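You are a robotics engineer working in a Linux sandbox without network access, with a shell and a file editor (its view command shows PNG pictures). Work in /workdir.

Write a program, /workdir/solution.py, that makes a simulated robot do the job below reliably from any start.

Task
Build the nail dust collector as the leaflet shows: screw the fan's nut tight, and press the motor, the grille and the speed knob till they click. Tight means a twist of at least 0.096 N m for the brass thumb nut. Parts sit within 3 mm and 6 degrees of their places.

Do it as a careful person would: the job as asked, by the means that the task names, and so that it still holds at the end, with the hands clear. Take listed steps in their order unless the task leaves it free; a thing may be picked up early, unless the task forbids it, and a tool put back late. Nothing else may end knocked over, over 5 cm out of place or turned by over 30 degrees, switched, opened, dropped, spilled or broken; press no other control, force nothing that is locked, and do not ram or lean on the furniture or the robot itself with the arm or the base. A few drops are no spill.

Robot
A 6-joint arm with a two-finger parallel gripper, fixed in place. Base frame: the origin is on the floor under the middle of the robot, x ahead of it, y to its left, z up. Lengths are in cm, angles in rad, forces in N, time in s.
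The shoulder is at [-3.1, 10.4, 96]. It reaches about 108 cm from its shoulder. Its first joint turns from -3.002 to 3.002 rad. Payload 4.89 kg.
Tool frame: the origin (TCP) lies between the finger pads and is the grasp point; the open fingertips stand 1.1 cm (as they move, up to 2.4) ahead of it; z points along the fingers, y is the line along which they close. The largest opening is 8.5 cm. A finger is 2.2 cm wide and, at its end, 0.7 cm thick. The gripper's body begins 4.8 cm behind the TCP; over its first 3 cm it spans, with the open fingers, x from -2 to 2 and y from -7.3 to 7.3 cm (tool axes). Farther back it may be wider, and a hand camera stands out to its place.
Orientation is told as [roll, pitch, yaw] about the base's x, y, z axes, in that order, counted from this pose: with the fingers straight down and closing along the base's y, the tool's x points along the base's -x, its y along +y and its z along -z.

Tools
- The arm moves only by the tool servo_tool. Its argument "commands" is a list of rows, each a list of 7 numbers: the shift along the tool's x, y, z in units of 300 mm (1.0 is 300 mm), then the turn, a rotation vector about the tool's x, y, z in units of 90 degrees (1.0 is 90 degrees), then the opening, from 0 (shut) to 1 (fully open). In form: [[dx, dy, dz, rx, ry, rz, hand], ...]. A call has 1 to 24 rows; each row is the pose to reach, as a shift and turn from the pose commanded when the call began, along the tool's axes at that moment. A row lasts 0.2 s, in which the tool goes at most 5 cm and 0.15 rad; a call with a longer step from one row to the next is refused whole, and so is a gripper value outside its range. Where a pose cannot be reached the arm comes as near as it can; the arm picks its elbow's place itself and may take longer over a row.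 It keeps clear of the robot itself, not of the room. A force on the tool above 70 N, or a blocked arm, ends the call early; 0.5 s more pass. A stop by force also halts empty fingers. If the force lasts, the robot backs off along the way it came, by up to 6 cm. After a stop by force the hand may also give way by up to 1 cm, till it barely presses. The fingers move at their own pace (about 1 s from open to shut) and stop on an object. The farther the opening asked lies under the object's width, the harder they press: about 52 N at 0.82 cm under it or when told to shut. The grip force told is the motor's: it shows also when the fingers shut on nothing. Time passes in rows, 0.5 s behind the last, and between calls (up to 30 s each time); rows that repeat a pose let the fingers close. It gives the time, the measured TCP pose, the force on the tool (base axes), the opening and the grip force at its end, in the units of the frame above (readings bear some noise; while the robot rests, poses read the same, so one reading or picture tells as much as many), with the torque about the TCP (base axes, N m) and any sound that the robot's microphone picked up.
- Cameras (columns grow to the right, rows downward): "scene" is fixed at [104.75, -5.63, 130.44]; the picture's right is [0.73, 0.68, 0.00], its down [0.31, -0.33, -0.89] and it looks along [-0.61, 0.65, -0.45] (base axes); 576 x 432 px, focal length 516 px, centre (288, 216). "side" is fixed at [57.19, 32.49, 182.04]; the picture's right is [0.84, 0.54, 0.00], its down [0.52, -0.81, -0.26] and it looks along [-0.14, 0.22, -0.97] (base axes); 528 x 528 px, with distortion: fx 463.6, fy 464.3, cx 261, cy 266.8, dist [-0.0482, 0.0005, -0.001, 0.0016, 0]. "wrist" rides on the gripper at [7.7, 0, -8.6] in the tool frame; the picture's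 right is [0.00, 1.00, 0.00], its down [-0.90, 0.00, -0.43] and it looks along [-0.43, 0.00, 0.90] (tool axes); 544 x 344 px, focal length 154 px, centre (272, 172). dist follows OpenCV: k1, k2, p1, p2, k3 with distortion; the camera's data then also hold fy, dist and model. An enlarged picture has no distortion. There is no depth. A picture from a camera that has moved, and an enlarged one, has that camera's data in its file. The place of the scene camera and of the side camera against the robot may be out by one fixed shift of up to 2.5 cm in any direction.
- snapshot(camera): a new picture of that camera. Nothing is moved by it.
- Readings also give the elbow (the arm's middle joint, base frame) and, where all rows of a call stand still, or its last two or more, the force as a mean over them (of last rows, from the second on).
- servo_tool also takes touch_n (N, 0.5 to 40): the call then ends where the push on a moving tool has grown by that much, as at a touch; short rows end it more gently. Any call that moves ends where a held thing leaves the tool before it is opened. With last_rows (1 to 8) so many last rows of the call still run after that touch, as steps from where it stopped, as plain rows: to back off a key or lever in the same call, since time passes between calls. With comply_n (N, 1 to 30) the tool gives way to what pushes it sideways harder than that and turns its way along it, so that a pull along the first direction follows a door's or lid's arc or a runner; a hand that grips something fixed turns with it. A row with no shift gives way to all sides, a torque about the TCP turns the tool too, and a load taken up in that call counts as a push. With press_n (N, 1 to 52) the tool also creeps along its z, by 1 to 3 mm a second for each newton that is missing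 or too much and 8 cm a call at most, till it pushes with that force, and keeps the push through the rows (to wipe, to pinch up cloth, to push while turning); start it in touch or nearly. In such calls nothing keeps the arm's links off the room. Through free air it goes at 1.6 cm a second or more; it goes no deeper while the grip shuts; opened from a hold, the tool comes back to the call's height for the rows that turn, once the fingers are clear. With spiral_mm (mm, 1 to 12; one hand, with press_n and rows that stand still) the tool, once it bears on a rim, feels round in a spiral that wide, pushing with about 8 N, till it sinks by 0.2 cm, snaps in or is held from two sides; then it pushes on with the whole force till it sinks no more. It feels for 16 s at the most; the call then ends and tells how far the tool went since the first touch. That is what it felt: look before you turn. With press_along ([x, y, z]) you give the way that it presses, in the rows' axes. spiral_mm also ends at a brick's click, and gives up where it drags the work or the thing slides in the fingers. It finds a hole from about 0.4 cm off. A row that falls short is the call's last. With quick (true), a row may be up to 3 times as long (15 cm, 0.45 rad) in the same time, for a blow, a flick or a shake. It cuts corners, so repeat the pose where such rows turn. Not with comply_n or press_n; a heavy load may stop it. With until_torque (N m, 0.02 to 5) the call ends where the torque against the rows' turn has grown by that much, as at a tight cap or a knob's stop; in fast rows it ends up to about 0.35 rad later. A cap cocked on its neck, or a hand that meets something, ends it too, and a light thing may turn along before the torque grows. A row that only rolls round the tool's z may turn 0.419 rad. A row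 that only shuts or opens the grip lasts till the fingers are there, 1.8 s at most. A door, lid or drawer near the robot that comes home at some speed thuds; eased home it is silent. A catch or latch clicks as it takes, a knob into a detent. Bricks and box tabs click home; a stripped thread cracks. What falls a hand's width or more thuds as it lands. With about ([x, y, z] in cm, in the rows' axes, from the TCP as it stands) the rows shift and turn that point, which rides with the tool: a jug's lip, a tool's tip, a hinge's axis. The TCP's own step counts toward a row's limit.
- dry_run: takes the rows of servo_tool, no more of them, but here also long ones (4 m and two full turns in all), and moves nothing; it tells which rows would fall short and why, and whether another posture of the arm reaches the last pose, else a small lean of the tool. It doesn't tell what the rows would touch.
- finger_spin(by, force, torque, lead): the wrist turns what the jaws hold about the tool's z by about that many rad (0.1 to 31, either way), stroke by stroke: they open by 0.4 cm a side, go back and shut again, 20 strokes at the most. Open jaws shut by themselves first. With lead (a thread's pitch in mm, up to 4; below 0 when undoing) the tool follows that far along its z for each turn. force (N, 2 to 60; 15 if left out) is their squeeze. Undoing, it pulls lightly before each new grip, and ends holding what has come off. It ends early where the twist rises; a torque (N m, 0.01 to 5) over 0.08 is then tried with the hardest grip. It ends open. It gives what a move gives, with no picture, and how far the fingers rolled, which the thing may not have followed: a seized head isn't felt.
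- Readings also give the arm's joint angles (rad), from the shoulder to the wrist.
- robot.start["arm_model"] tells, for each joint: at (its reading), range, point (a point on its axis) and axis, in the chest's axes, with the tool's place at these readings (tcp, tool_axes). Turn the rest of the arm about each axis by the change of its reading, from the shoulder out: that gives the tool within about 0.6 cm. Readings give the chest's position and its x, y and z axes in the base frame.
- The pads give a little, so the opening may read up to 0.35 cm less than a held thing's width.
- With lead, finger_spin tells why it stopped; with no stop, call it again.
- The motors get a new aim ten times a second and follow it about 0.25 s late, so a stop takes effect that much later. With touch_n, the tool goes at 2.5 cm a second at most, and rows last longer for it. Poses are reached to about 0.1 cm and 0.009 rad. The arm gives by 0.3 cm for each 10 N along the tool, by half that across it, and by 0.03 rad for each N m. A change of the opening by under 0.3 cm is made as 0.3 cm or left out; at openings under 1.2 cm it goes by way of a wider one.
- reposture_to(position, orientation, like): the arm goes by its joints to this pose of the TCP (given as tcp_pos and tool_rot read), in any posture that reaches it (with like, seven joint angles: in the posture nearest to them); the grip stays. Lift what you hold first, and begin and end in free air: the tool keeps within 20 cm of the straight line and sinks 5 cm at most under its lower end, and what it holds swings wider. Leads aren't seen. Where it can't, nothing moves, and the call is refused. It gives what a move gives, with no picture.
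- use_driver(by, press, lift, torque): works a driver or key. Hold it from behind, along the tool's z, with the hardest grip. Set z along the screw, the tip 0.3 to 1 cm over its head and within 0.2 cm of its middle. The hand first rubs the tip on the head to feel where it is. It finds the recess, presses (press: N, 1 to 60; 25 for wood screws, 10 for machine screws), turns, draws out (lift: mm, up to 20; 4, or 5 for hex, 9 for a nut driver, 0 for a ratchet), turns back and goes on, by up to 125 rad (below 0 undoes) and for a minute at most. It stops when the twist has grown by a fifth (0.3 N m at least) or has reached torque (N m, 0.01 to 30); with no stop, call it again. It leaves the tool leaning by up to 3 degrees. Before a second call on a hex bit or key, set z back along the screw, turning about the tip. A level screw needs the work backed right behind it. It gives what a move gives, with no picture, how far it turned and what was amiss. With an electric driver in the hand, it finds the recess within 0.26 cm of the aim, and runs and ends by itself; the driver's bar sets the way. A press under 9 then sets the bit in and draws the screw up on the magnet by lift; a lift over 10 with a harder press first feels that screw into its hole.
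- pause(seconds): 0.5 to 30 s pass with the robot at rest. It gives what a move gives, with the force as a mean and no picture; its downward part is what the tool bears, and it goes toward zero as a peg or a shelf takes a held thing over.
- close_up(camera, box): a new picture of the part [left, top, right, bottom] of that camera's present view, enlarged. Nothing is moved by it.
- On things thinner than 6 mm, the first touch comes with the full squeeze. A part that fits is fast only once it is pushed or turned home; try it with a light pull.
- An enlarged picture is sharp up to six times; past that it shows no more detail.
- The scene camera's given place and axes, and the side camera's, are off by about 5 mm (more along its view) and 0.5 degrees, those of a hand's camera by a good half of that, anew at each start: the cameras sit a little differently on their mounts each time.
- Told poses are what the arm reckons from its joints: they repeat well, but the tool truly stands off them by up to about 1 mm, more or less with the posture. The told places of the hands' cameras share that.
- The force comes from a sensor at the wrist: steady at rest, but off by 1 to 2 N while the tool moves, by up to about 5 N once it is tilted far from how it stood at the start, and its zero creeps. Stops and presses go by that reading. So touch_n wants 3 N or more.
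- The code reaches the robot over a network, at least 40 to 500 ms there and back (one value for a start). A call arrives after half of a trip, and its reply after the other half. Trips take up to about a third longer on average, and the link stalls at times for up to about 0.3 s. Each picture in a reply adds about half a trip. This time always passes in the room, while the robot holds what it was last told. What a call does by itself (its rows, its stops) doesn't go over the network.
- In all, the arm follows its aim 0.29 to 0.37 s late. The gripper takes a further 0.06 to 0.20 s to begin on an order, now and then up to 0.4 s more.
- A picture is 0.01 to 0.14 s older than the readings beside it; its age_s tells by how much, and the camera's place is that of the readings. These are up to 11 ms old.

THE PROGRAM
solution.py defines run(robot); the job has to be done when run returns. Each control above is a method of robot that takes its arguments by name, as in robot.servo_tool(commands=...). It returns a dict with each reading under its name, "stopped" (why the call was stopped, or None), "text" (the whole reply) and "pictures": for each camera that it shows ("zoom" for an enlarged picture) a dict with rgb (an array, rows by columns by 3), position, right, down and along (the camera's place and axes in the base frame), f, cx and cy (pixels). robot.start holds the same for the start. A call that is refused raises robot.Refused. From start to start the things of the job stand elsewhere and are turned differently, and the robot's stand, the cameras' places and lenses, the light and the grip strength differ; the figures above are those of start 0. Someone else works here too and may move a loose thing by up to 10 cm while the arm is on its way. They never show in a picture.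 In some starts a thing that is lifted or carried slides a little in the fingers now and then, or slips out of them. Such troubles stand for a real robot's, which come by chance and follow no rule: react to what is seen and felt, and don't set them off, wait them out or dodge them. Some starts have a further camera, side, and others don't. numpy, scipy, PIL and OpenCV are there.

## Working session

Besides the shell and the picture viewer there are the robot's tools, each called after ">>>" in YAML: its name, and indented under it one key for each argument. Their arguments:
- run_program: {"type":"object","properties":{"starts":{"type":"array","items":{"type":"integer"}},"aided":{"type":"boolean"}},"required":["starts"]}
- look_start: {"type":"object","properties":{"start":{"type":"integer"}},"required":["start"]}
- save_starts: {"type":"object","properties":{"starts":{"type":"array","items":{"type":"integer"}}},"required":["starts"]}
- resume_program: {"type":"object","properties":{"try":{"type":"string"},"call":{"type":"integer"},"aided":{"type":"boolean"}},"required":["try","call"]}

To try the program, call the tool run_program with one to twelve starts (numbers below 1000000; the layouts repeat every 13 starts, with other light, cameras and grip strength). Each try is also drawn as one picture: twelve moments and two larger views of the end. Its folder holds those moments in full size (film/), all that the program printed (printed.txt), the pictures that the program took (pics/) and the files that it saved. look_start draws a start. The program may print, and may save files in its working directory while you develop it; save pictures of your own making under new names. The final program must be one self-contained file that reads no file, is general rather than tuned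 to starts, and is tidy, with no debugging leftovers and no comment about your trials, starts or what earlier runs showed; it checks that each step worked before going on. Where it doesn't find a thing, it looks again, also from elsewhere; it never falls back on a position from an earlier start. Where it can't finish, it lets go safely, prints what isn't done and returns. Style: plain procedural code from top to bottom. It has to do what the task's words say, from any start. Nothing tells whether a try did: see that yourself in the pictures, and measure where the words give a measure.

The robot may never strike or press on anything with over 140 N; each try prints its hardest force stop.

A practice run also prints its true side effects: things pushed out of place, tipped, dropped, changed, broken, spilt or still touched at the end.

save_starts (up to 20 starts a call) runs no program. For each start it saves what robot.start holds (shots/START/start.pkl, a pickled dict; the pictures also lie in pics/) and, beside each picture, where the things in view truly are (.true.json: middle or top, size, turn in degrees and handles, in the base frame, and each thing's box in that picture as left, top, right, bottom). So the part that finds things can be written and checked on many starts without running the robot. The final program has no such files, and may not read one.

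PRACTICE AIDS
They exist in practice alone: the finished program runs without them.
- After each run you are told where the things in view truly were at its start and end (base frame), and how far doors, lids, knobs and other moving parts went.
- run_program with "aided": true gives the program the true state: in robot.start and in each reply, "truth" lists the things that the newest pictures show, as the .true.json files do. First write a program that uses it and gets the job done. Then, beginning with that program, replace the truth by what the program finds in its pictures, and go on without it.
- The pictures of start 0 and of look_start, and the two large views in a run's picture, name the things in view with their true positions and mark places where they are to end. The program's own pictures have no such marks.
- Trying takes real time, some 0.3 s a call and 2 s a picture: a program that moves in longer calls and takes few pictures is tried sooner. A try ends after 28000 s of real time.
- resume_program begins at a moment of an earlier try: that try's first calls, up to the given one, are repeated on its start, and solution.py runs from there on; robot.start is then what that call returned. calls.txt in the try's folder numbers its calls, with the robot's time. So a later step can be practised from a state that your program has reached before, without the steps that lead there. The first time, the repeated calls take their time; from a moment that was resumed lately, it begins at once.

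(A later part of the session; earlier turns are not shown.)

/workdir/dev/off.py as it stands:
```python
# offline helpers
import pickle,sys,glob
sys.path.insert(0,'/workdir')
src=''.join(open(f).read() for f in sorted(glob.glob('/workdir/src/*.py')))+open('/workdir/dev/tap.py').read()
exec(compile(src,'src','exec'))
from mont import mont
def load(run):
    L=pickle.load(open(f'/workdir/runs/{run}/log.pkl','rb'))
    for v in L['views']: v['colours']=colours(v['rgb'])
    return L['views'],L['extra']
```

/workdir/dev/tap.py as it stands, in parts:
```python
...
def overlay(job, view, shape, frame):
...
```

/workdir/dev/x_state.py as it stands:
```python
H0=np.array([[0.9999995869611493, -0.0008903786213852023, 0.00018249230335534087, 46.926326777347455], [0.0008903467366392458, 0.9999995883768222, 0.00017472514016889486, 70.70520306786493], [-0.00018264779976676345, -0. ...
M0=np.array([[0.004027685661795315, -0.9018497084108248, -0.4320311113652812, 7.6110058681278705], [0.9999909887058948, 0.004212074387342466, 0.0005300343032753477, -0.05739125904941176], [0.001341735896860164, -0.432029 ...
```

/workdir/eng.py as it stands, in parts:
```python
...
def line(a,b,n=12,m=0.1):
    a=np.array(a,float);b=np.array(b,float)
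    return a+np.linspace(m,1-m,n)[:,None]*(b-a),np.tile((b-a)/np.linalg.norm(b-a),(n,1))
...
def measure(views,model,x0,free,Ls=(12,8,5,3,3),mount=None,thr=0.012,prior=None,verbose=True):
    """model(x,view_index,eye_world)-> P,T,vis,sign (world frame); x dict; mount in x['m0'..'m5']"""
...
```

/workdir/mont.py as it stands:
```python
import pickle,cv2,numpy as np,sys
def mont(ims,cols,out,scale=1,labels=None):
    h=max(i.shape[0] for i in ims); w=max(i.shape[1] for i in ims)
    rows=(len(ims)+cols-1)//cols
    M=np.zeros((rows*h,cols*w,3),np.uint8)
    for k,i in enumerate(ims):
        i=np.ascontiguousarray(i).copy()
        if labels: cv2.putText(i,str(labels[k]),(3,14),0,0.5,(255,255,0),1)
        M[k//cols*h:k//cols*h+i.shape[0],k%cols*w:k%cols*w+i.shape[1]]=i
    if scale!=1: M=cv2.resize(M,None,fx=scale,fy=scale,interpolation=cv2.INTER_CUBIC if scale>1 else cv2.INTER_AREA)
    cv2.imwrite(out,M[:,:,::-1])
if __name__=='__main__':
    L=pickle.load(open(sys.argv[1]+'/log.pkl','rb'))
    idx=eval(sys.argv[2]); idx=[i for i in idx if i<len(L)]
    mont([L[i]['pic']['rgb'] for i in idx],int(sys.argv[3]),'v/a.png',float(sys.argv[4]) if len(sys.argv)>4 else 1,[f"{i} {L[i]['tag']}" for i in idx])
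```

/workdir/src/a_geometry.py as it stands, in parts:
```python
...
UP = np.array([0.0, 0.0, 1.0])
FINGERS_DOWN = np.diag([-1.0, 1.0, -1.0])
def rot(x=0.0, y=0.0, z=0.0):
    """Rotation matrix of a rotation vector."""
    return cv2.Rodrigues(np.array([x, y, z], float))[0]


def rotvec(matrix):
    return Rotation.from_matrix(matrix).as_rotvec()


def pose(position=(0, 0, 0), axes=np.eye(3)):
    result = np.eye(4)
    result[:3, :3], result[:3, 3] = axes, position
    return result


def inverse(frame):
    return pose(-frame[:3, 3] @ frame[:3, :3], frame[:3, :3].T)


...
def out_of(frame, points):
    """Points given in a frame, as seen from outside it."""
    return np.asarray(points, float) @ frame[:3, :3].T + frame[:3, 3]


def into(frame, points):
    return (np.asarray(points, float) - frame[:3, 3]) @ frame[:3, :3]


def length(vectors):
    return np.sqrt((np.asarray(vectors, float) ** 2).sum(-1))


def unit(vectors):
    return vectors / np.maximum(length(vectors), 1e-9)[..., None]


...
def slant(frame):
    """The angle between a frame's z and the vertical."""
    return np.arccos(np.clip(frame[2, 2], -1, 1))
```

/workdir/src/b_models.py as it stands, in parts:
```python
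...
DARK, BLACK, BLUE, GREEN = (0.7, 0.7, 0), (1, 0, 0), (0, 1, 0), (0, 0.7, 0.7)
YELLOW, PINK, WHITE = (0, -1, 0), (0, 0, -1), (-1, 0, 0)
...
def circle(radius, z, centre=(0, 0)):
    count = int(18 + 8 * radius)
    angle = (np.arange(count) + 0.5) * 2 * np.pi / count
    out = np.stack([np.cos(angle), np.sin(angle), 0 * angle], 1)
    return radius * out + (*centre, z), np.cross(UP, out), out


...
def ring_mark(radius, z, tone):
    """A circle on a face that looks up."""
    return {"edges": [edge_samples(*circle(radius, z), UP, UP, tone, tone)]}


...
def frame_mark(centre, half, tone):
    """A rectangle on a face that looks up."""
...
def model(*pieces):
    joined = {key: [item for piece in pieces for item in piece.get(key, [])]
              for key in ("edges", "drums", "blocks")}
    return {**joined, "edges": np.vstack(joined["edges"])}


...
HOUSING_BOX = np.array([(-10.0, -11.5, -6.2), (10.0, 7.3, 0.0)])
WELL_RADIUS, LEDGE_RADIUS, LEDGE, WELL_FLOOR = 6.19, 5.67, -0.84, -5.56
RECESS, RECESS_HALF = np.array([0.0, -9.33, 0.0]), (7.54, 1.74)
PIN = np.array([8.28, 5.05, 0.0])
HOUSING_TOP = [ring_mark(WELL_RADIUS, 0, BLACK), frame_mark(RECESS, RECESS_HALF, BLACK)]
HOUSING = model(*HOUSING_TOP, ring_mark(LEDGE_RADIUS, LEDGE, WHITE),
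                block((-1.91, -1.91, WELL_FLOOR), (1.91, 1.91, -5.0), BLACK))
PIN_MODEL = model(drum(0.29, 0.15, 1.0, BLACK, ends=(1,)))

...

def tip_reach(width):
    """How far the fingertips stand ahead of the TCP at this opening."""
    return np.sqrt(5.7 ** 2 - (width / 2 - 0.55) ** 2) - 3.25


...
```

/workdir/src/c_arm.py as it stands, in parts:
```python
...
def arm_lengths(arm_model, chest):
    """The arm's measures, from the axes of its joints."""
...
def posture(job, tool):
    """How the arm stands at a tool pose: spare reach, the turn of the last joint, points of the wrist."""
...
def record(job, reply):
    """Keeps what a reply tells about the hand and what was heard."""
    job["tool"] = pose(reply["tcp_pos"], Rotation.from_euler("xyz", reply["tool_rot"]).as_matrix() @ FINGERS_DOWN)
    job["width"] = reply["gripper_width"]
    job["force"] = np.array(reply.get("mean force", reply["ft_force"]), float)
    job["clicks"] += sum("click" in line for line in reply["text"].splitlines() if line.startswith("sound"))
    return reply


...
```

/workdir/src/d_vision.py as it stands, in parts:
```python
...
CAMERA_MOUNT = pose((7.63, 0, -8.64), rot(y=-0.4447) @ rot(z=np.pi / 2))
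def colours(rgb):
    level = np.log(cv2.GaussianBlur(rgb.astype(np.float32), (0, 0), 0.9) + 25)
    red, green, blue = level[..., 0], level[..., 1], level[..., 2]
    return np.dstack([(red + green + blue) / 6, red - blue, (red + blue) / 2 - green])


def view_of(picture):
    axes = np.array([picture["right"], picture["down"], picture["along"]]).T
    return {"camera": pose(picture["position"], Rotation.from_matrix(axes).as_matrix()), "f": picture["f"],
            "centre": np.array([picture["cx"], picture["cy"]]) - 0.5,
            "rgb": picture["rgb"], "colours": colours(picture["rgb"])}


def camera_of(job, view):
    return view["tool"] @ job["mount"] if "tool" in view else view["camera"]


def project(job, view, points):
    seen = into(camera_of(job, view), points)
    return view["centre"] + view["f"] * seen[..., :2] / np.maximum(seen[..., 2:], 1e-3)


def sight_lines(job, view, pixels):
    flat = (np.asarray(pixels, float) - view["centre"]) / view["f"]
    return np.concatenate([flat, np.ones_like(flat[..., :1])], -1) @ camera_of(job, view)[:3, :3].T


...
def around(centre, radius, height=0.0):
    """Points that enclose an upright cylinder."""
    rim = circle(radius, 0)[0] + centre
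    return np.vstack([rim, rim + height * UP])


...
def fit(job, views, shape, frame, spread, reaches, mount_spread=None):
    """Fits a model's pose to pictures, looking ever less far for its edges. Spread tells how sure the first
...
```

```bash
cd /workdir
python3 - <<'EOF'
s=open('/workdir/src/c_arm.py').read()
s=s.replace('''    job["clicks"] += sum("click" in line for line in reply["text"].splitlines() if line.startswith("sound"))
''','''    heard = " ".join(line for line in reply["text"].splitlines() if line.startswith("heard"))
    job["clicks"] += "snap" in heard or "click" in heard
''')
open('/workdir/src/c_arm.py','w').write(s)
s=open('/workdir/src/b_models.py').read()
s=s.replace('''def tip_reach(width):''','''# Name, half measures of the outline, height; width at the grip and the lowest height for the fingertips;
# place in the housing's frame and the number of ways round that the part fits there.
PARTS = {name: dict(zip(("label", "half", "height", "width", "tips", "seat", "ways"), row)) for name, row in {
    "motor": ("fan motor", (1.5, 1.5), 4.3, 2.96, 0.88, (0, 0, WELL_FLOOR), 4),
    "wheel": ("fan wheel", (5.1,), 1.5, 2.88, 0.8, (0, 0, -3.7), 24),
    "nut": ("thumb nut", (1.1,), 1.1, 2.18, 0.22, (0, 0, -2.2), 24),
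    "guard": ("finger guard", (6.0,), 1.5, 2.4, 0.45, (0, 0, LEDGE), 24),
    "filter": ("filter", (6.0,), 2.4, 3.48, 1.35, (0, 0, -0.6), 24),
    "grille": ("grille", (6.5,), 2.2, 4.2, 1.3, (0, 0, 0), 24),
    "knob": ("speed knob", (1.05,), 1.9, 2.1, 0.6, PIN, 24),
    "pad": ("wrist pad", (7.5, 1.7), 2.5, 3.4, 1.0, RECESS - (0, 0, 0.8), 2),
}.items()}


def tip_reach(width):''')
s=s.replace('''PIN = np.array([8.28, 5.05, 0.0])
''','''PIN = np.array([8.28, 5.05, 0.0])
BOARD_BOX = np.array([(-31.5, -22.7, -7.0), (31.5, 8.3, -6.2)])
''')
open('/workdir/src/b_models.py','w').write(s)
EOF
cat > src/f_planning.py <<'EOF'
# ---------------------------------------------------------------- choosing grips

SPARE_OPENING = 1.3


def hand_points(width):
    """Points on the outside of the hand, in tool axes. The first twelve are the fingertips."""
    half, tip = width / 2, tip_reach(width)
    back = np.r_[0, 0.65, np.arange(1.5, 12, 0.7)]
    levels = (0, 0.65, 3.5, 4.3, 6, 8.6 + 0.2 * width)
    depth = np.interp(back, levels, (1.1, 1.1, 1.1, 1.4, 2, 2))
    breadth = np.interp(back, np.delete(levels, 4), (half + 0.75, half + 1.45, half + 1.45, half + 3.2, 6.3 + width / 10))
    tips = [(x, y, tip) for x in (-1.1, 0, 1.1) for y in (-half, half)]
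    sides = [(x * d, y * b, tip - h) for h, d, b in zip(back, depth, breadth) for x in (-1, 0, 1) for y in (-1, 1)]
    boxes = [(x, y, z) for x in (-5.5, 7.0, 8.8, 10.5) for y in (-2, 0, 2) for z in (-8.0, -12.4)]
    return np.vstack([tips, sides, boxes, circle(3.9, -9.9)[0][::3], circle(4.2, -16)[0][::3]])


def box_gap(points, low, high):
    beyond = np.maximum(low - points, points - high)
    return length(np.maximum(beyond, 0)) + np.minimum(beyond.max(1), 0)


def part_gap(name, frame, points):
    """How far points are from the outline of a part."""
    half, points = PARTS[name]["half"], into(frame, points)
    if len(half) == 1:
        points = np.stack([length(points[:, :2]), 0 * points[:, 0], points[:, 2]], 1)
    corner = np.array([half[0], half[-1], 0])
    return box_gap(points, -corner, corner + PARTS[name]["height"] * UP)


def room_gap(job, points, skip):
    """How far points are from the housing, the loose parts and the space behind them, where the leaflet stands."""
    local = into(job["housing"], points)
    well = np.where(local[:, 2] > LEDGE, WELL_RADIUS, LEDGE_RADIUS) - length(local[:, :2])
    gaps = [np.maximum(box_gap(local, *HOUSING_BOX), well),
            np.maximum(16.5 + 0.25 * local[:, 2] - local[:, 1], local[:, 2] - 21)]
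    for name, frame in {**job["loose"], **job["fitted"]}.items():
        if name != skip and length(into(job["housing"], frame[:3, 3])[:2]) > 1:
            gaps.append(part_gap(name, frame, points))
    return np.min(gaps, 0)


def floor_gap(job, points):
    """How far points are from the board and the table."""
    local = into(job["housing"], points)
    return np.minimum(box_gap(local, *job["board"]), local[:, 2] - job["board"][0, 2])


def effort(job, tool, outline, skip):
    """How awkward a tool pose is: infinite where the arm cannot get there or the hand has no room."""
    stance = posture(job, tool)
    if stance["spare"] < 1.0 or abs(stance["roll"]) > 2.7 or stance["bend"] < 0.55:
        return np.inf
    points = np.vstack([out_of(tool, outline), stance["links"]])
    room, floor = room_gap(job, points, skip), floor_gap(job, points)
    floor[:18] += 1.2 if floor[:18].min() > -0.1 else 0
    gaps = np.minimum(room, floor)
    gap = min(gaps[:-3].min(), gaps[-3:].min() - 7.5)
    if gap < 0.25:
        return np.inf
    return 0.1 * stance["roll"] ** 2 + 1 / gap + 1 / stance["spare"] + (1 - stance["bend"])


def grip_pose(point, yaw, lean, beyond, width):
    """A hand whose fingertips reach a little beyond a point. A positive lean lowers the camera."""
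    axes = rot(z=yaw) @ rot(y=-lean) @ FINGERS_DOWN
    return pose(point + (beyond - tip_reach(width)) * axes[:, 2], axes)


def top_grips(name, frame):
    """Grips of a part from above its own top, as (awkwardness, tool pose, width)."""
    part = PARTS[name]
    yaws = (0, np.pi) if name == "pad" else np.arange(24) * np.pi / 12
    most = {"motor": 0, "nut": 0, "wheel": 1}.get(name, 6)
    grips = []
    for lean in 0.12 * np.arange(-most, most + 1):
        sine = abs(np.sin(lean))
        point = (part["tips"] + 1.1 * sine + 0.8 * sine * np.cos(lean)) * UP
        grips += [(5 * sine, frame @ grip_pose(point, yaw, lean, 0.8 * sine, part["width"]), part["width"])
                  for yaw in yaws]
    return grips


def side_grips(name, frame, upending):
    """Grips of a part that lies on its side. Those for upending lean toward the part's top."""
    part, axis = PARTS[name], frame[:3, 2]
    along, rise = np.arctan2(axis[1], axis[0]), np.arcsin(axis[2])
    point = out_of(frame, min(1.55, 0.8 * part["height"]) * UP)
    grips = []
    if upending:
        for lean in (0.45, 0.55, 0.65, 0.9, 1.0):
            grips += [(0, grip_pose(point, along + np.pi, lean - rise, 0.55, part["width"]), part["width"]),
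                      (0, grip_pose(point, along, rise - lean, 0.55, part["width"]), part["width"])]
        return grips
    middle = out_of(frame, part["height"] / 2 * UP)
    for lean in (-0.5, -0.25, 0, 0.25, 0.5):
        for turn in (0, np.pi):
            grips += [(abs(lean), grip_pose(point, along + turn, lean, 0.55, part["width"]), part["width"]),
                      (abs(lean) + 1, grip_pose(middle, along + turn + np.pi / 2, lean, 0.6, part["height"]),
                       part["height"])]
    return grips


def seats(job, name):
    """The poses that a part may have when it is fitted."""
    part = PARTS[name]
    return [job["housing"] @ pose(part["seat"], rot(z=2 * np.pi * way / part["ways"])) for way in range(part["ways"])]


def rests(job, name, axes, rise):
    """Poses on free spots of the board, with the part's axes turned about the vertical and its origin this high."""
    (left, front, _), (right, back, top) = job["board"]
    reach = length(PARTS[name]["half"]) + 2
    spots = out_of(job["housing"], [(x, y, top + rise) for x in np.arange(left + reach, right - reach, 3)
                                    for y in np.arange(front + reach, back - reach, 3)])
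    merit = np.minimum(room_gap(job, spots, name) - reach, 6) - 0.5 * np.maximum(length(spots[:, :2]) - 80, 0)
    return [pose(spots[best], rot(z=yaw) @ axes) for best in np.argsort(-merit)[:14] if merit[best] > 0
            for yaw in np.arange(12) * np.pi / 6]


def best_goal(job, name, held, width, goals):
    """Among the poses that a held part may be put in, the one that suits the arm best, and its awkwardness."""
    outline, back = hand_points(width + 0.9), inverse(held)
    costs = [effort(job, goal @ back, outline, name) for goal in goals]
    return (goals[np.argmin(costs)], min(costs)) if goals else (None, np.inf)


def best_grip(job, name, grips, goals):
    """The grip with which a loose part is best taken to one of the goals, as (tool pose, width), or None."""
    outlines = {width: hand_points(width + SPARE_OPENING) for _, _, width in grips}
    costs = [cost + effort(job, tool, outlines[width], name) for cost, tool, width in grips]
    best, least = None, np.inf
    for index in np.argsort(costs):
        if costs[index] + 0.7 >= least:
            break
        _, tool, width = grips[index]
        total = costs[index] + best_goal(job, name, inverse(tool) @ job["loose"][name], width, goals)[1]
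        if total < least:
            best, least = (tool, width), total
    return best
EOF
cat > /tmp/t4.py <<'EOF'
exec(open('/workdir/dev/off.py').read()); exec(open('/workdir/dev/truth.py').read())
import time
for st in range(13):
    job=truth_job(st); line=[]; t=time.time()
    for name in PARTS:
        F=job['loose'][name]
        if slant(F)>1:
            g=best_grip(job,name,side_grips(name,F,True),rests(job,name,np.eye(3),0)); kind='UP'
            if g is None:
                g=best_grip(job,name,side_grips(name,F,False),rests(job,name,rot(y=np.pi/2),1.5)); kind='SHIFT%.1f'%(g[1] if g else 0)
        else:
            g=best_grip(job,name,top_grips(name,F),seats(job,name)); kind=''
        if g is None: line.append(name+' NONE')
        else: line.append(f"{name}{kind} {np.degrees(np.arccos(-g[0][2,2])):.0f}/{posture(job,g[0])['roll']:.1f}")
        job['fitted'][name]=seats(job,name)[0]; del job['loose'][name]
    print(st,' '.join(line),round(time.time()-t,1))
EOF
cat > dev/truth.py <<'EOF'
import json as _json
WORD={'motor':'fan motor','wheel':'fan wheel','nut':'thumb nut','guard':'finger guard','filter':'pleated','grille':'top grille','knob':'speed knob','pad':'wrist pad'}
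def truth_frame(name,t,H=None):
    c=np.array(t['centre'],float); y=np.radians(t['yaw']); tl=np.radians(t['tilt'])
    if name=='motor' and tl>1: A=rot(z=y)@rot(y=tl)
    elif tl>.03 and H is not None:
        l=into(H,c); d=[abs(l[0]-31.5),abs(l[0]+31.5),abs(l[1]+22.7),abs(l[1]-8.3)]; out=[0,np.pi,-np.pi/2,np.pi/2][int(np.argmin(d))]
        A=rot(z=out)@rot(y=tl)@rot(z=y-out)
    else: A=rot(z=y)
    return pose(c-A[:,2]*PARTS[name]['height']/2,A)
EOF
python3 - <<'EOF'
import json,glob,pickle
for st in (0,1,6,7):
    for f in sorted(glob.glob(f'/workdir/shots/{st}/pics/*.true.json')):
        print(st,f[-22:],[(t['name'][:8]) for t in json.load(open(f))['things']])
d=json.load(open('/workdir/shots/6/pics/000_side.true.json')); print([t for t in d['things'] if 'nut' in t['name'] or 'motor' in t['name']])
EOF
grep -h "housing" runs/007_start*/printed.txt | head -3
```

```text
0 cs/000_scene.true.json ['fan whee', 'finger g', 'pleated ', 'wrist pa', 'fan moto', 'brass th', 'top gril', 'speed kn']
0 ics/000_side.true.json ['fan whee', 'finger g', 'pleated ', 'wrist pa', 'fan moto', 'brass th', 'top gril', 'speed kn']
0 cs/000_wrist.true.json ['fan whee', 'finger g', 'pleated ', 'wrist pa', 'fan moto', 'brass th', 'top gril', 'speed kn']
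1 cs/000_scene.true.json ['fan whee', 'finger g', 'pleated ', 'wrist pa', 'fan moto', 'brass th', 'top gril', 'speed kn', 'dust col', 'brown pa']
1 ics/000_side.true.json ['fan whee', 'finger g', 'pleated ', 'wrist pa', 'fan moto', 'brass th', 'top gril', 'speed kn', 'dust col', 'brown pa']
1 cs/000_wrist.true.json ['fan whee', 'finger g', 'pleated ', 'wrist pa', 'fan moto', 'brass th', 'top gril', 'speed kn', 'dust col', 'brown pa']
6 cs/000_scene.true.json ['fan whee', 'finger g', 'pleated ', 'wrist pa', 'fan moto', 'brass th', 'top gril', 'speed kn']
6 ics/000_side.true.json ['fan whee', 'finger g', 'pleated ', 'wrist pa', 'fan moto', 'brass th', 'top gril', 'speed kn']
6 cs/000_wrist.true.json ['fan whee', 'finger g', 'pleated ', 'wrist pa', 'fan moto', 'brass th', 'top gril', 'speed kn']
7 cs/000_scene.true.json ['fan whee', 'finger g', 'pleated ', 'wrist pa', 'fan moto', 'brass th', 'top gril', 'speed kn', 'brown pa', 'dust col']
7 ics/000_side.true.json ['fan whee', 'finger g', 'pleated ', 'wrist pa', 'fan moto', 'brass th', 'top gril', 'speed kn', 'brown pa', 'dust col']
7 cs/000_wrist.true.json ['fan whee', 'finger g', 'pleated ', 'wrist pa', 'fan moto', 'brass th', 'top gril', 'speed kn', 'brown pa', 'dust col']
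[{'name': 'fan motor', 'centre': [58.2, 48.0, 76.3], 'size': [3.0, 3.0, 4.3], 'yaw': -79.0, 'tilt': 91, 'foot_top_z': [74.7, 77.8], 'box': [266, 299, 286, 319]}, {'name': 'brass thumb nut', 'centre': [57.0, 42.5, 75.1], 'size': [2.1, 2.1, 1.1], 'yaw': 143.0, 'tilt': 39, 'foot_top_z': [73.7, 76.5], 'box': [245, 315, 255, 325]}]
```

```bash
cd /workdir && ls src dev && cat > src/e_finding.py <<'EOF'
# ---------------------------------------------------------------- finding the housing

COARSE = [0.8, 0.6, 0.4, 0.3, 0.2]
FINE = [0.3, 0.2, 0.14, 0.1, 0.07, 0.05]


def dark_rings(job, view):
    """Where the well would be for each dark outline that is a level circle on a bright ground."""
    brightness, eye, centres = view["colours"][..., 0], camera_of(job, view)[:3, 3], []
    contrast = cv2.dilate(brightness, np.ones((25, 25), np.uint8)) - brightness
    for limit in (0.12, 0.2, 0.3, 0.42):
        for contour in cv2.findContours((contrast > limit).astype(np.uint8), cv2.RETR_LIST, cv2.CHAIN_APPROX_NONE)[0]:
            hull = cv2.convexHull(contour)[:, 0]
            lines = sight_lines(job, view, hull)
            if len(hull) < 12 or unit(lines)[:, 2].max() > -0.2:
                continue
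            flat = lines[:, :2] / -lines[:, 2:]
            middle = np.linalg.lstsq(np.c_[2 * flat, np.ones(len(flat))], (flat ** 2).sum(1), rcond=None)[0][:2]
            radii = length(flat - middle)
            depth = WELL_RADIUS / radii.mean()
            centre = eye + depth * np.array([*middle, -1])
            if radii.std() < 0.07 * radii.mean() and 40 < centre[2] and length(centre[:2]) < 125:
                if all(length(centre - other) > 2 for other in centres):
                    centres.append(centre)
    return centres


def housing_in(job, view):
    """The pose of the housing in one picture, or None."""
    best, merit = None, 0.45
    level = view["colours"][..., 0]
    for centre in dark_rings(job, view):
        rim = project(job, view, around(centre, WELL_RADIUS + 0.8)).astype(np.float32)
        if np.median(cv2.remap(level, rim[None], None, cv2.INTER_NEAREST)) < np.percentile(level, 99) - 0.25:
            continue
        for yaw in np.arange(24) * np.pi / 12:
            frame, quality = fit(job, [view], HOUSING_FACE, pose(centre, rot(z=yaw)), [3, 3, 3, 0, 0, 0.15],
                                 [1.2, 0.8, 0.5, 0.3])
            if quality > merit:
                best, merit = frame, quality
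    job["merit"] = merit
    return best
EOF
python3 - <<'EOF'
s=open('/workdir/src/b_models.py').read()
s=s.replace('''HOUSING_TOP = [ring_mark(WELL_RADIUS, 0, BLACK), frame_mark(RECESS, RECESS_HALF, BLACK)]
HOUSING = model(*HOUSING_TOP, ring_mark(LEDGE_RADIUS, LEDGE, WHITE),
''','''HOUSING_TOP = [ring_mark(WELL_RADIUS, 0, BLACK), frame_mark(RECESS, RECESS_HALF, BLACK)]
HOUSING_FACE = model(*HOUSING_TOP, frame_mark((0, -2.1, 0), (10.0, 9.4), WHITE))
HOUSING = model(*HOUSING_TOP, ring_mark(LEDGE_RADIUS, LEDGE, WHITE),
''')
open('/workdir/src/b_models.py','w').write(s)
s=open('/workdir/src/d_vision.py').read()
s=s.replace('''            "rgb": picture["rgb"], "colours": colours(picture["rgb"])}''','''            "rgb": picture["rgb"], "colours": colours(picture["rgb"]), "blockers": []}''')
open('/workdir/src/d_vision.py','w').write(s)
EOF
cat > /tmp/t5.py <<'EOF'
exec(open('/workdir/dev/off.py').read())
import time,json
ims=[]
for st in range(13):
    S=pickle.load(open(f'/workdir/shots/{st}/start.pkl','rb'))
    T=[t for t in json.load(open(f'/workdir/shots/{st}/pics/000_side.true.json'))['things'] if 'housing' in t['name']]
    out=[]
    for cam in ('wrist','scene'):
        job={}; v=view_of(S['pictures'][cam]); t=time.time(); F=housing_in(job,v)
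        out.append(f"{cam} {None if F is None else np.round(F[:3,3],1)} {0 if F is None else rotvec(F[:3,:3])[2]:.2f} q{job['merit']:.2f} n{len(dark_rings(job,v))} {time.time()-t:.1f}s")
        if cam=='wrist': ims.append(v['rgb'] if F is None else overlay(job,v,HOUSING_FACE,F))
    print(st,S['tcp_pos'],T[0]['centre'] if T else None,' | '.join(out))
mont(ims[:12],3,'/workdir/v/a.png')
EOF
python3 /tmp/t5.py
```

```text
dev:
off.py
tap.py
truth.py
x_cal.py
x_lib.py
x_m.py
x_n.py
x_state.py

src:
a_geometry.py
b_models.py
c_arm.py
d_vision.py
f_planning.py
0 [28.47, 37.53, 110.62] None wrist [46.9 70.9 79.4] -0.01 q0.77 n8 0.2s | scene [47.7 71.9 82.2] 0.00 q0.90 n8 0.4s
1 [19.37, 61.34, 101.64] [42.0, 78.4, 78.4] wrist None 0.00 q0.45 n3 0.0s | scene [43.5 80.8 81.7] -0.00 q0.87 n7 0.2s
2 [39.0, 20.59, 103.36] None wrist [47.1 61.1 80.8] -0.01 q0.75 n5 0.2s | scene [47.  59.8 83. ] -0.01 q0.84 n12 0.4s
3 [12.34, 42.15, 107.63] None wrist None 0.00 q0.45 n6 0.1s | scene [42.5 68.  81.9] -0.01 q0.87 n6 0.2s
4 [31.67, 48.58, 103.58] [42.0, 73.4, 78.4] wrist [41.9 75.9 80.3] -0.00 q0.77 n8 0.1s | scene [43.6 76.  82.4] 0.00 q0.85 n7 0.3s
5 [22.92, 36.86, 104.01] [47.0, 63.4, 78.4] wrist None 0.00 q0.45 n4 0.1s | scene [49.2 66.8 81.2] 0.01 q0.85 n5 0.3s
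6 [52.41, 19.98, 106.72] None wrist [47.2 66.  81.6] -0.00 q0.85 n6 0.1s | scene [47.2 65.5 81.8] -0.00 q0.87 n5 0.2s
7 [48.76, 40.75, 106.95] [47.0, 73.4, 78.4] wrist [47.2 75.5 80.3] -0.00 q0.86 n12 0.2s | scene [47.6 76.  81.5] 0.00 q0.87 n8 0.4s
8 [42.26, 21.21, 111.52] None wrist [47.6 76.  80.3] 0.00 q0.83 n12 0.2s | scene [47.1 76.8 82.1] 0.01 q0.89 n7 0.2s
9 [48.11, 21.35, 107.82] None wrist [51.8 65.8 81. ] -0.00 q0.86 n6 0.2s | scene [52.7 65.9 81.7] -0.00 q0.84 n8 0.2s
10 [26.72, 47.04, 109.71] None wrist None 0.00 q0.45 n2 0.0s | scene [58.4 66.7 83.1] 0.01 q0.82 n5 0.2s
11 [55.87, 15.29, 102.58] None wrist [77.  72.6 74.1] -1.55 q0.55 n8 0.2s | scene [52.7 70.3 82.3] -0.01 q0.81 n8 0.3s
12 [39.16, 50.41, 109.12] [47.0, 58.4, 78.4] wrist [46.9 61.  80.7] -0.00 q0.87 n9 0.1s | scene [50.2 59.9 81.9] -0.00 q0.79 n10 0.4s
```

View /workdir/v/a.png

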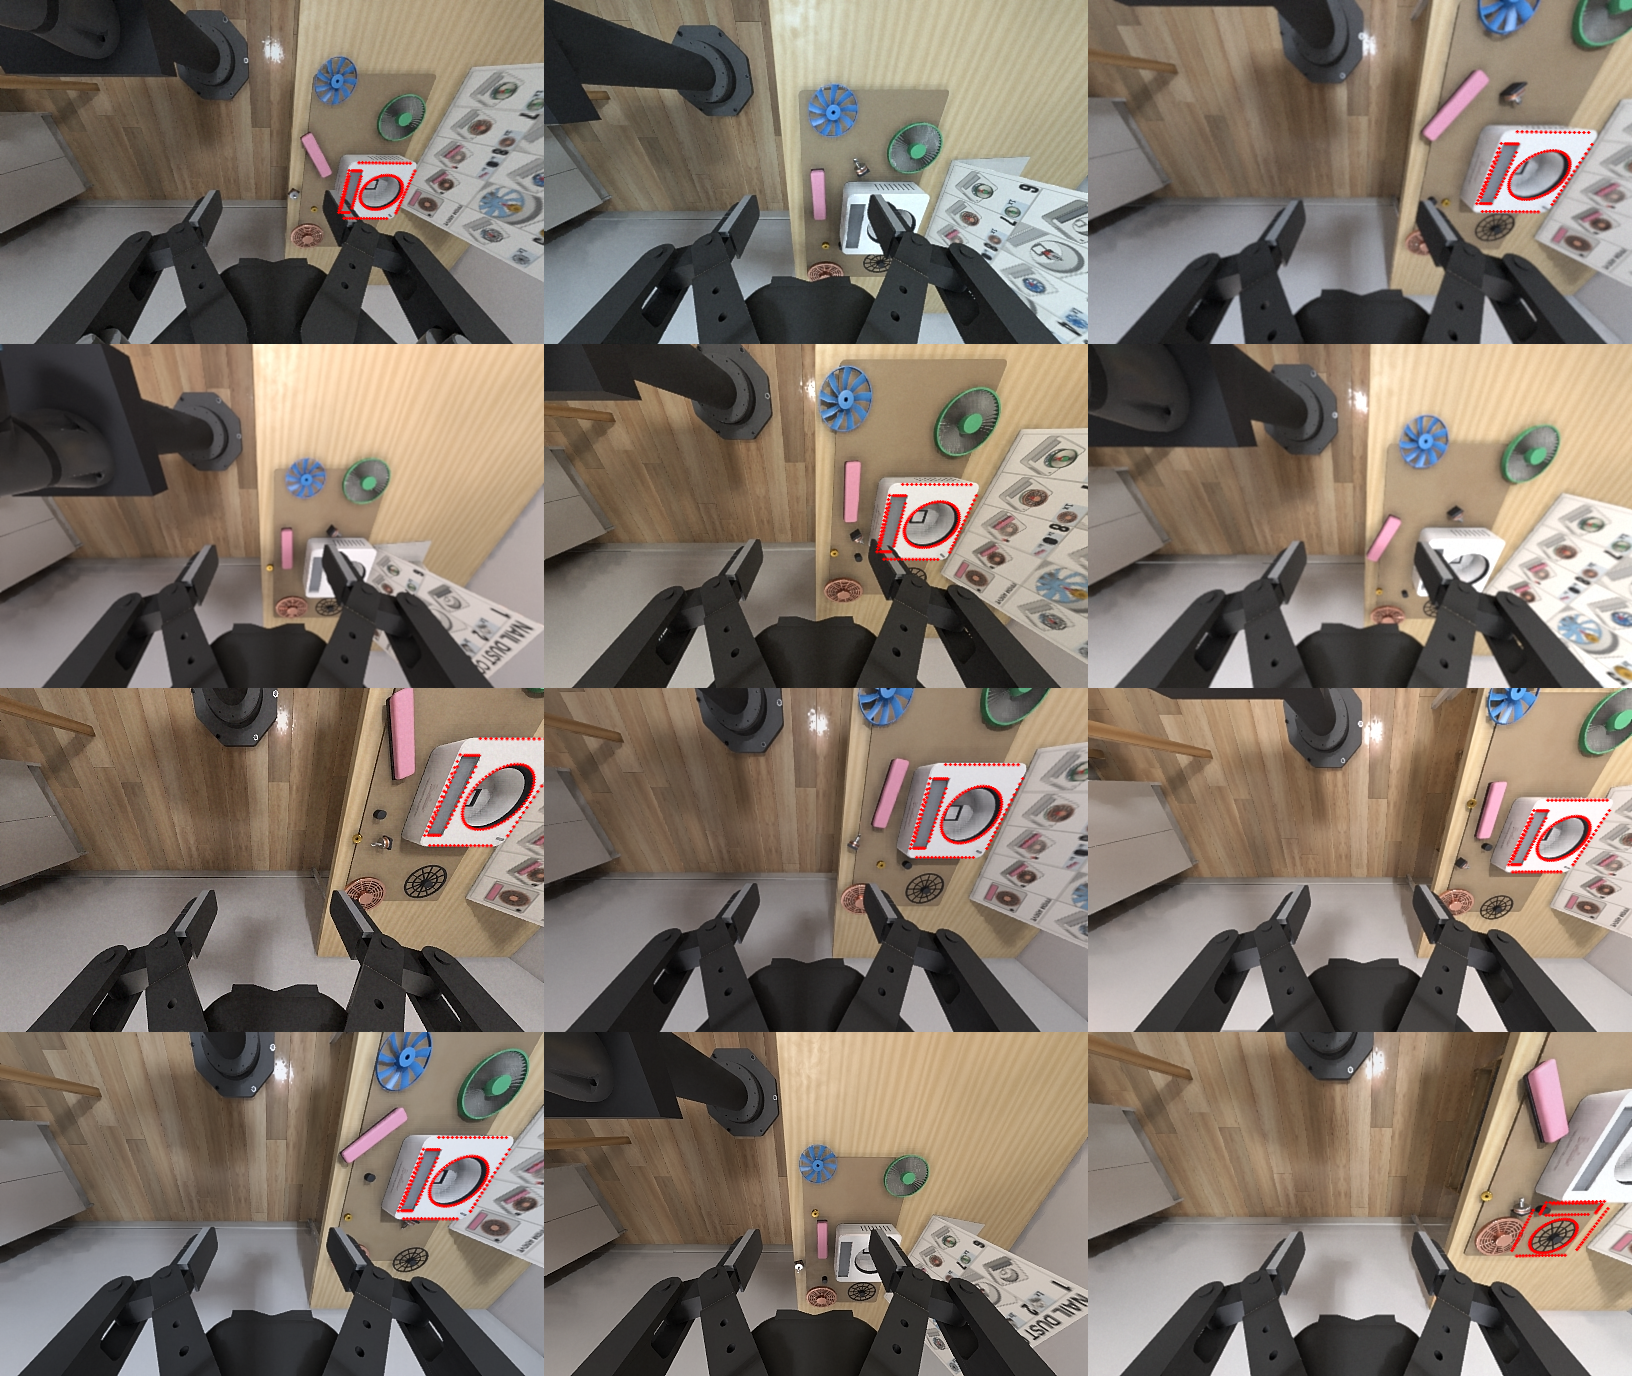

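```bash
cd /workdir && sed -i 's/best, merit = None, 0.45/best, merit = None, 0.65/; /job\["merit"\] = merit/d' src/e_finding.py && cat >> dev/truth.py <<'EOF'
HXY={0:(47,70.67),1:(42,80.67),2:(47,60.67),3:(42,65.67),4:(42,75.67),5:(47,65.67),6:(47,65.67),7:(47,75.67),8:(47,75.67),9:(52,65.67),10:(57,65.67),11:(52,70.67),12:(47,60.67)}
def truth_job(st):
    S=_pk.load(open(f'/workdir/shots/{st}/start.pkl','rb')); T=_json.load(open(f'/workdir/shots/{st}/pics/000_side.true.json'))['things']
    H=pose([*HXY[st%13],81.0]); job={'housing':H,'board':BOARD_BOX,'fitted':{},'mount':CAMERA_MOUNT,'arm':arm_lengths(S['arm_model'],S['chest position'])}
    job['loose']={n:truth_frame(n,next(t for t in T if w in t['name']),H) for n,w in WORD.items()}
    return job
EOF
python3 /tmp/t4.py; python3 -c "
exec(open('/workdir/dev/off.py').read()); exec(open('/workdir/dev/truth.py').read())
for st in range(13):
    j=truth_job(st); print(st,j['arm']['base'],' '.join(f\"{n}{np.round(into(j['housing'],F[:3,3])[:2]).astype(int).tolist()}\" for n,F in j['loose'].items()))
print(j['arm'])"
```

```text
0 motor 0/-0.9 wheel 0/0.1 nut 0/-0.6 guard 28/-0.2 filter 0/0.0 grille 0/-0.1 knob 0/0.8 pad 0/0.2 0.5
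1 motorUP 33/0.5 wheel 0/-0.1 nut 0/-0.8 guard 28/-0.1 filter 0/-0.1 grille 7/-0.0 knob 14/1.2 pad 0/0.9 0.6
2 motorSHIFT3.0 0/0.1 wheel 9/-0.2 nut 0/-1.0 guard 0/-0.0 filter 0/0.0 grille 7/0.2 knob 0/0.0 pad 0/1.3 0.7
3 motor NONE wheel 0/-0.0 nut 0/-1.0 guard 0/-0.1 filter 0/-0.1 grille 0/0.0 knob 0/0.7 pad 0/0.7 0.5
4 motorSHIFT3.0 29/0.1 wheel 0/-0.0 nut 0/-0.1 guard 21/-0.3 filter 0/-0.0 grille 6/0.3 knob 7/-1.1 pad 0/0.8 0.6
5 motorSHIFT3.0 29/0.2 wheel 9/-0.3 nut 0/0.1 guard 7/-0.1 filter 7/-0.2 grille 6/0.3 knob 0/0.3 pad 0/1.1 0.6
6 motorUP 38/-1.4 wheel 0/-0.1 nut 39/-1.2 guard 7/-0.1 filter 0/0.0 grille 0/0.1 knob 0/-0.1 pad 0/0.3 0.9
7 motorUP 39/0.0 wheel 0/0.1 nut 0/0.5 guard 28/-0.1 filter 0/-0.1 grille 3/0.0 knob 14/0.8 pad 34/0.7 0.5
8 motorSHIFT3.0 0/-0.4 wheel 0/0.1 nut 28/-0.8 guard 28/-0.1 filter 0/-0.1 grille 7/0.1 knob 14/-0.3 pad 0/0.8 0.6
9 motorSHIFT3.0 14/1.0 wheel 0/0.0 nut 0/0.1 guard 41/-0.3 filter 0/0.1 grille 0/-0.0 knob 0/-0.4 pad 0/1.5 0.6
10 motor 0/-1.0 wheel 0/0.0 nut 0/0.2 guard 28/-0.2 filter 0/-0.1 grille 7/-0.1 knob 7/0.5 pad NONE 0.6
11 motorSHIFT3.0 14/0.1 wheel 0/-0.1 nut 37/-1.3 guard 21/-0.1 filter 0/-0.0 grille 0/-0.0 knob 7/0.7 pad 0/0.0 0.5
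12 motorSHIFT3.0 0/-0.0 wheel 0/0.1 nut 0/0.1 guard 14/-0.0 filter 0/-0.1 grille 6/0.1 knob 0/-0.8 pad 0/0.6 0.6
0 [ 5.99  0.   96.  ] motor[4, -25] wheel[-30, -17] nut[11, -18] guard[27, 4] filter[-21, 2] grille[25, -19] knob[13, -4] pad[-10, -20]
1 [ 5.99 -0.02 96.  ] motor[-14, -8] wheel[-27, -15] nut[13, -16] guard[22, 3] filter[-19, 4] grille[29, -16] knob[13, -11] pad[-6, -18]
2 [ 6.01  0.   96.01] motor[-18, -10] wheel[-31, -14] nut[11, -15] guard[21, 3] filter[-31, 4] grille[27, -18] knob[10, -20] pad[-14, -20]
3 [ 5.99  0.   96.02] motor[-14, -6] wheel[-29, -14] nut[2, -24] guard[24, 1] filter[-28, 2] grille[24, -15] knob[15, -8] pad[-6, -18]
4 [ 5.99 -0.01 96.  ] motor[5, -16] wheel[-25, -21] nut[12, -22] guard[24, 4] filter[-21, 4] grille[29, -18] knob[14, -14] pad[-6, -18]
5 [ 5.99  0.   96.01] motor[-16, -5] wheel[-32, -15] nut[15, -22] guard[24, 1] filter[-29, 9] grille[29, -18] knob[16, -13] pad[-7, -22]
6 [ 6.01 -0.01 96.  ] motor[11, -16] wheel[-28, -20] nut[10, -23] guard[24, 1] filter[-24, 4] grille[29, -17] knob[4, -19] pad[-11, -20]
7 [ 6.01 -0.01 95.99] motor[9, -22] wheel[-23, -21] nut[15, -15] guard[24, 1] filter[-23, 4] grille[28, -19] knob[15, -8] pad[-4, -17]
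8 [ 6.02  0.01 95.99] motor[9, -23] wheel[-31, -21] nut[-9, -23] guard[29, -2] filter[-26, 3] grille[27, -19] knob[4, -15] pad[-6, -18]
9 [ 6.    0.   96.02] motor[12, -2] wheel[-24, -18] nut[13, -21] guard[31, 5] filter[-20, 3] grille[30, -17] knob[0, -18] pad[-10, -20]
10 [ 5.99 -0.01 96.01] motor[9, -25] wheel[-29, -18] nut[-14, -19] guard[24, 1] filter[-26, 7] grille[27, -16] knob[16, -15] pad[-4, -16]
11 [ 6.01 -0.02 96.01] motor[15, -13] wheel[-26, -18] nut[11, -23] guard[24, 1] filter[-19, 4] grille[24, -15] knob[15, -8] pad[-8, -19]
12 [ 5.99  0.01 95.99] motor[3, -25] wheel[-29, -16] nut[-19, -17] guard[30, 3] filter[-31, 5] grille[30, -18] knob[8, -17] pad[-6, -18]
{'base': array([ 5.99,  0.01, 95.99]), 'upper': np.float64(42.494140515518815), 'fore': np.float64(39.20325103134177), 'hand': np.float64(24.206511999999993), 'wrist': np.float64(9.997001000000004), 'offset': np.float64(13.396602999999999)}
```

```bash
cd /workdir && cat > /tmp/t6.py <<'EOF'
exec(open('/workdir/dev/off.py').read()); exec(open('/workdir/dev/truth.py').read())
def why(job,tool,w,name):
    st=posture(job,tool); P=np.vstack([out_of(tool,hand_points(w)),st['links']]); r=room_gap(job,P,name); f=floor_gap(job,P)
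    i=r[:-3].argmin()
    return f"roll{st['roll']:.1f} sp{st['spare']:.0f} b{st['bend']:.2f} room{r[:-3].min():.1f}@{np.round(into(job['housing'],P[i]),0)} tipfloor{f[:18].min():.2f} floor{f[18:-3].min():.1f} links{min(r[-3:].min(),f[-3:].min()):.0f}"
for st in (2,3,8,11,12):
    job=truth_job(st); F=job['loose']['motor']; print(st,'mid',into(job['housing'],out_of(F,[0,0,1.5])),'axis',F[:3,2])
    G=side_grips('motor',F,True)
    for i in (0,1,8,9): print('   up',i,why(job,G[i][1],G[i][2]+1.3,'motor'))
    if st==3:
        for c,t,w in side_grips('motor',F,False): print('   sh',w,why(job,t,w+1.3,'motor'))
EOF
python3 /tmp/t6.py
```

```text
2 mid [-16.751  -8.437  -4.689] axis [ 0.695  0.719 -0.017]
   up 0 roll-3.1 sp23 b1.00 room-0.7@[-9.  3. -1.] tipfloor0.66 floor2.0 links19
   up 1 roll0.1 sp23 b1.00 room-0.2@[-9. -9. -0.] tipfloor0.66 floor2.0 links19
   up 8 roll-3.1 sp9 b1.00 room-2.7@[-7.  4. -3.] tipfloor0.36 floor-1.5 links9
   up 9 roll0.0 sp9 b1.00 room-2.5@[-7. -7. -3.] tipfloor0.36 floor1.2 links9
3 mid [-13.195  -4.349  -4.689] axis [ 0.454  0.891 -0.017]
   up 0 roll3.1 sp14 b1.00 room-1.8@[-7. -4. -2.] tipfloor0.66 floor2.0 links15
   up 1 roll-0.1 sp14 b1.00 room-1.8@[-7. -4. -2.] tipfloor0.66 floor2.0 links15
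   up 8 roll3.1 sp0 b1.00 room-2.2@[-7. -4. -3.] tipfloor0.36 floor-1.5 links3
   up 9 roll-0.0 sp0 b1.00 room-2.2@[-7. -4. -3.] tipfloor0.36 floor1.2 links3
   sh 2.96 roll-0.1 sp13 b1.00 room-1.9@[-7. -4. -2.] tipfloor0.63 floor1.9 links14
   sh 4.3 roll-1.5 sp24 b0.88 room0.2@[-10.  -0.  -4.] tipfloor0.65 floor2.0 links19
   sh 2.96 roll3.0 sp39 b1.00 room-0.7@[-9. -8. -1.] tipfloor0.63 floor1.9 links19
   sh 4.3 roll1.3 sp27 b0.89 room-1.7@[-7.  0. -2.] tipfloor0.65 floor2.0 links18
   sh 2.96 roll-0.1 sp20 b1.00 room-1.3@[-7. -5. -1.] tipfloor0.85 floor2.3 links20
   sh 4.3 roll-1.6 sp26 b0.97 room-0.2@[-10.   1.  -1.] tipfloor0.87 floor2.3 links21
   sh 2.96 roll3.0 sp34 b1.00 room-0.9@[-9. -8. -1.] tipfloor0.85 floor2.3 links21
   sh 4.3 roll1.4 sp27 b0.97 room-1.2@[-8.  1. -1.] tipfloor0.87 floor2.3 links20
   sh 2.96 roll-0.1 sp27 b1.00 room-0.8@[-8. -5. -1.] tipfloor1.11 floor2.6 links22
   sh 4.3 roll-1.7 sp27 b1.00 room-0.8@[-9.  1. -1.] tipfloor1.13 floor2.6 links21
   sh 2.96 roll3.1 sp27 b1.00 room-0.8@[-9. -8. -1.] tipfloor1.11 floor2.6 links22
   sh 4.3 roll1.5 sp27 b1.00 room-0.8@[-9.  1. -1.] tipfloor1.13 floor2.6 links21
   sh 2.96 roll-0.1 sp34 b1.00 room-0.9@[-9. -8. -1.] tipfloor0.85 floor2.3 links21
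   sh 4.3 roll-1.8 sp27 b0.97 room-1.2@[-8.  1. -1.] tipfloor0.87 floor2.3 links20
   sh 2.96 roll3.1 sp20 b1.00 room-1.3@[-7. -5. -1.] tipfloor0.85 floor2.3 links20
   sh 4.3 roll1.6 sp26 b0.97 room-0.2@[-10.   1.  -1.] tipfloor0.87 floor2.3 links21
   sh 2.96 roll-0.1 sp39 b1.00 room-0.7@[-9. -8. -1.] tipfloor0.63 floor1.9 links19
   sh 4.3 roll-1.9 sp27 b0.89 room-1.7@[-7.  0. -2.] tipfloor0.65 floor2.0 links18
   sh 2.96 roll3.1 sp13 b1.00 room-1.9@[-7. -4. -2.] tipfloor0.63 floor1.9 links14
   sh 4.3 roll1.7 sp24 b0.88 room0.2@[-10.  -0.  -4.] tipfloor0.65 floor2.0 links19
8 mid [  9.765 -21.327  -4.689] axis [ 0.515  0.857 -0.017]
   up 0 roll2.8 sp5 b0.99 room2.4@[  7. -14.   1.] tipfloor0.66 floor2.0 links19
   up 1 roll-0.3 sp5 b0.99 room2.4@[  7. -14.   1.] tipfloor0.66 floor2.0 links19
   up 8 roll3.0 sp-8 b0.97 room-1.3@[  9. -10.  -1.] tipfloor0.36 floor-1.5 links14
   up 9 roll-0.2 sp-8 b0.97 room-1.3@[  9. -10.  -1.] tipfloor0.36 floor1.2 links14
11 mid [ 13.684 -14.085  -4.689] axis [-0.899 -0.438 -0.017]
   up 0 roll0.1 sp21 b1.00 room-0.9@[  9. -11.  -2.] tipfloor0.66 floor2.0 links19
   up 1 roll-3.0 sp21 b1.00 room-0.9@[  9. -11.  -2.] tipfloor0.66 floor2.0 links19
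   up 8 roll0.1 sp25 b0.99 room-1.0@[  9. -10.  -1.] tipfloor0.36 floor-1.5 links5
   up 9 roll-3.0 sp25 b0.99 room-1.0@[  9. -10.  -1.] tipfloor0.36 floor1.2 links5
12 mid [  4.816 -24.355  -5.489] axis [ 0.899  0.438 -0.017]
   up 0 roll3.1 sp21 b1.00 room2.3@[  3. -21.  -5.] tipfloor-0.14 floor1.2 links20
   up 1 roll-0.0 sp21 b1.00 room2.3@[  3. -21.  -5.] tipfloor-0.14 floor1.2 links20
   up 8 roll3.1 sp8 b1.00 room0.0@[  7. -17.  -4.] tipfloor-0.36 floor-2.3 links12
   up 9 roll-0.0 sp8 b1.00 room0.0@[  7. -17.  -4.] tipfloor-0.36 floor0.4 links12
```

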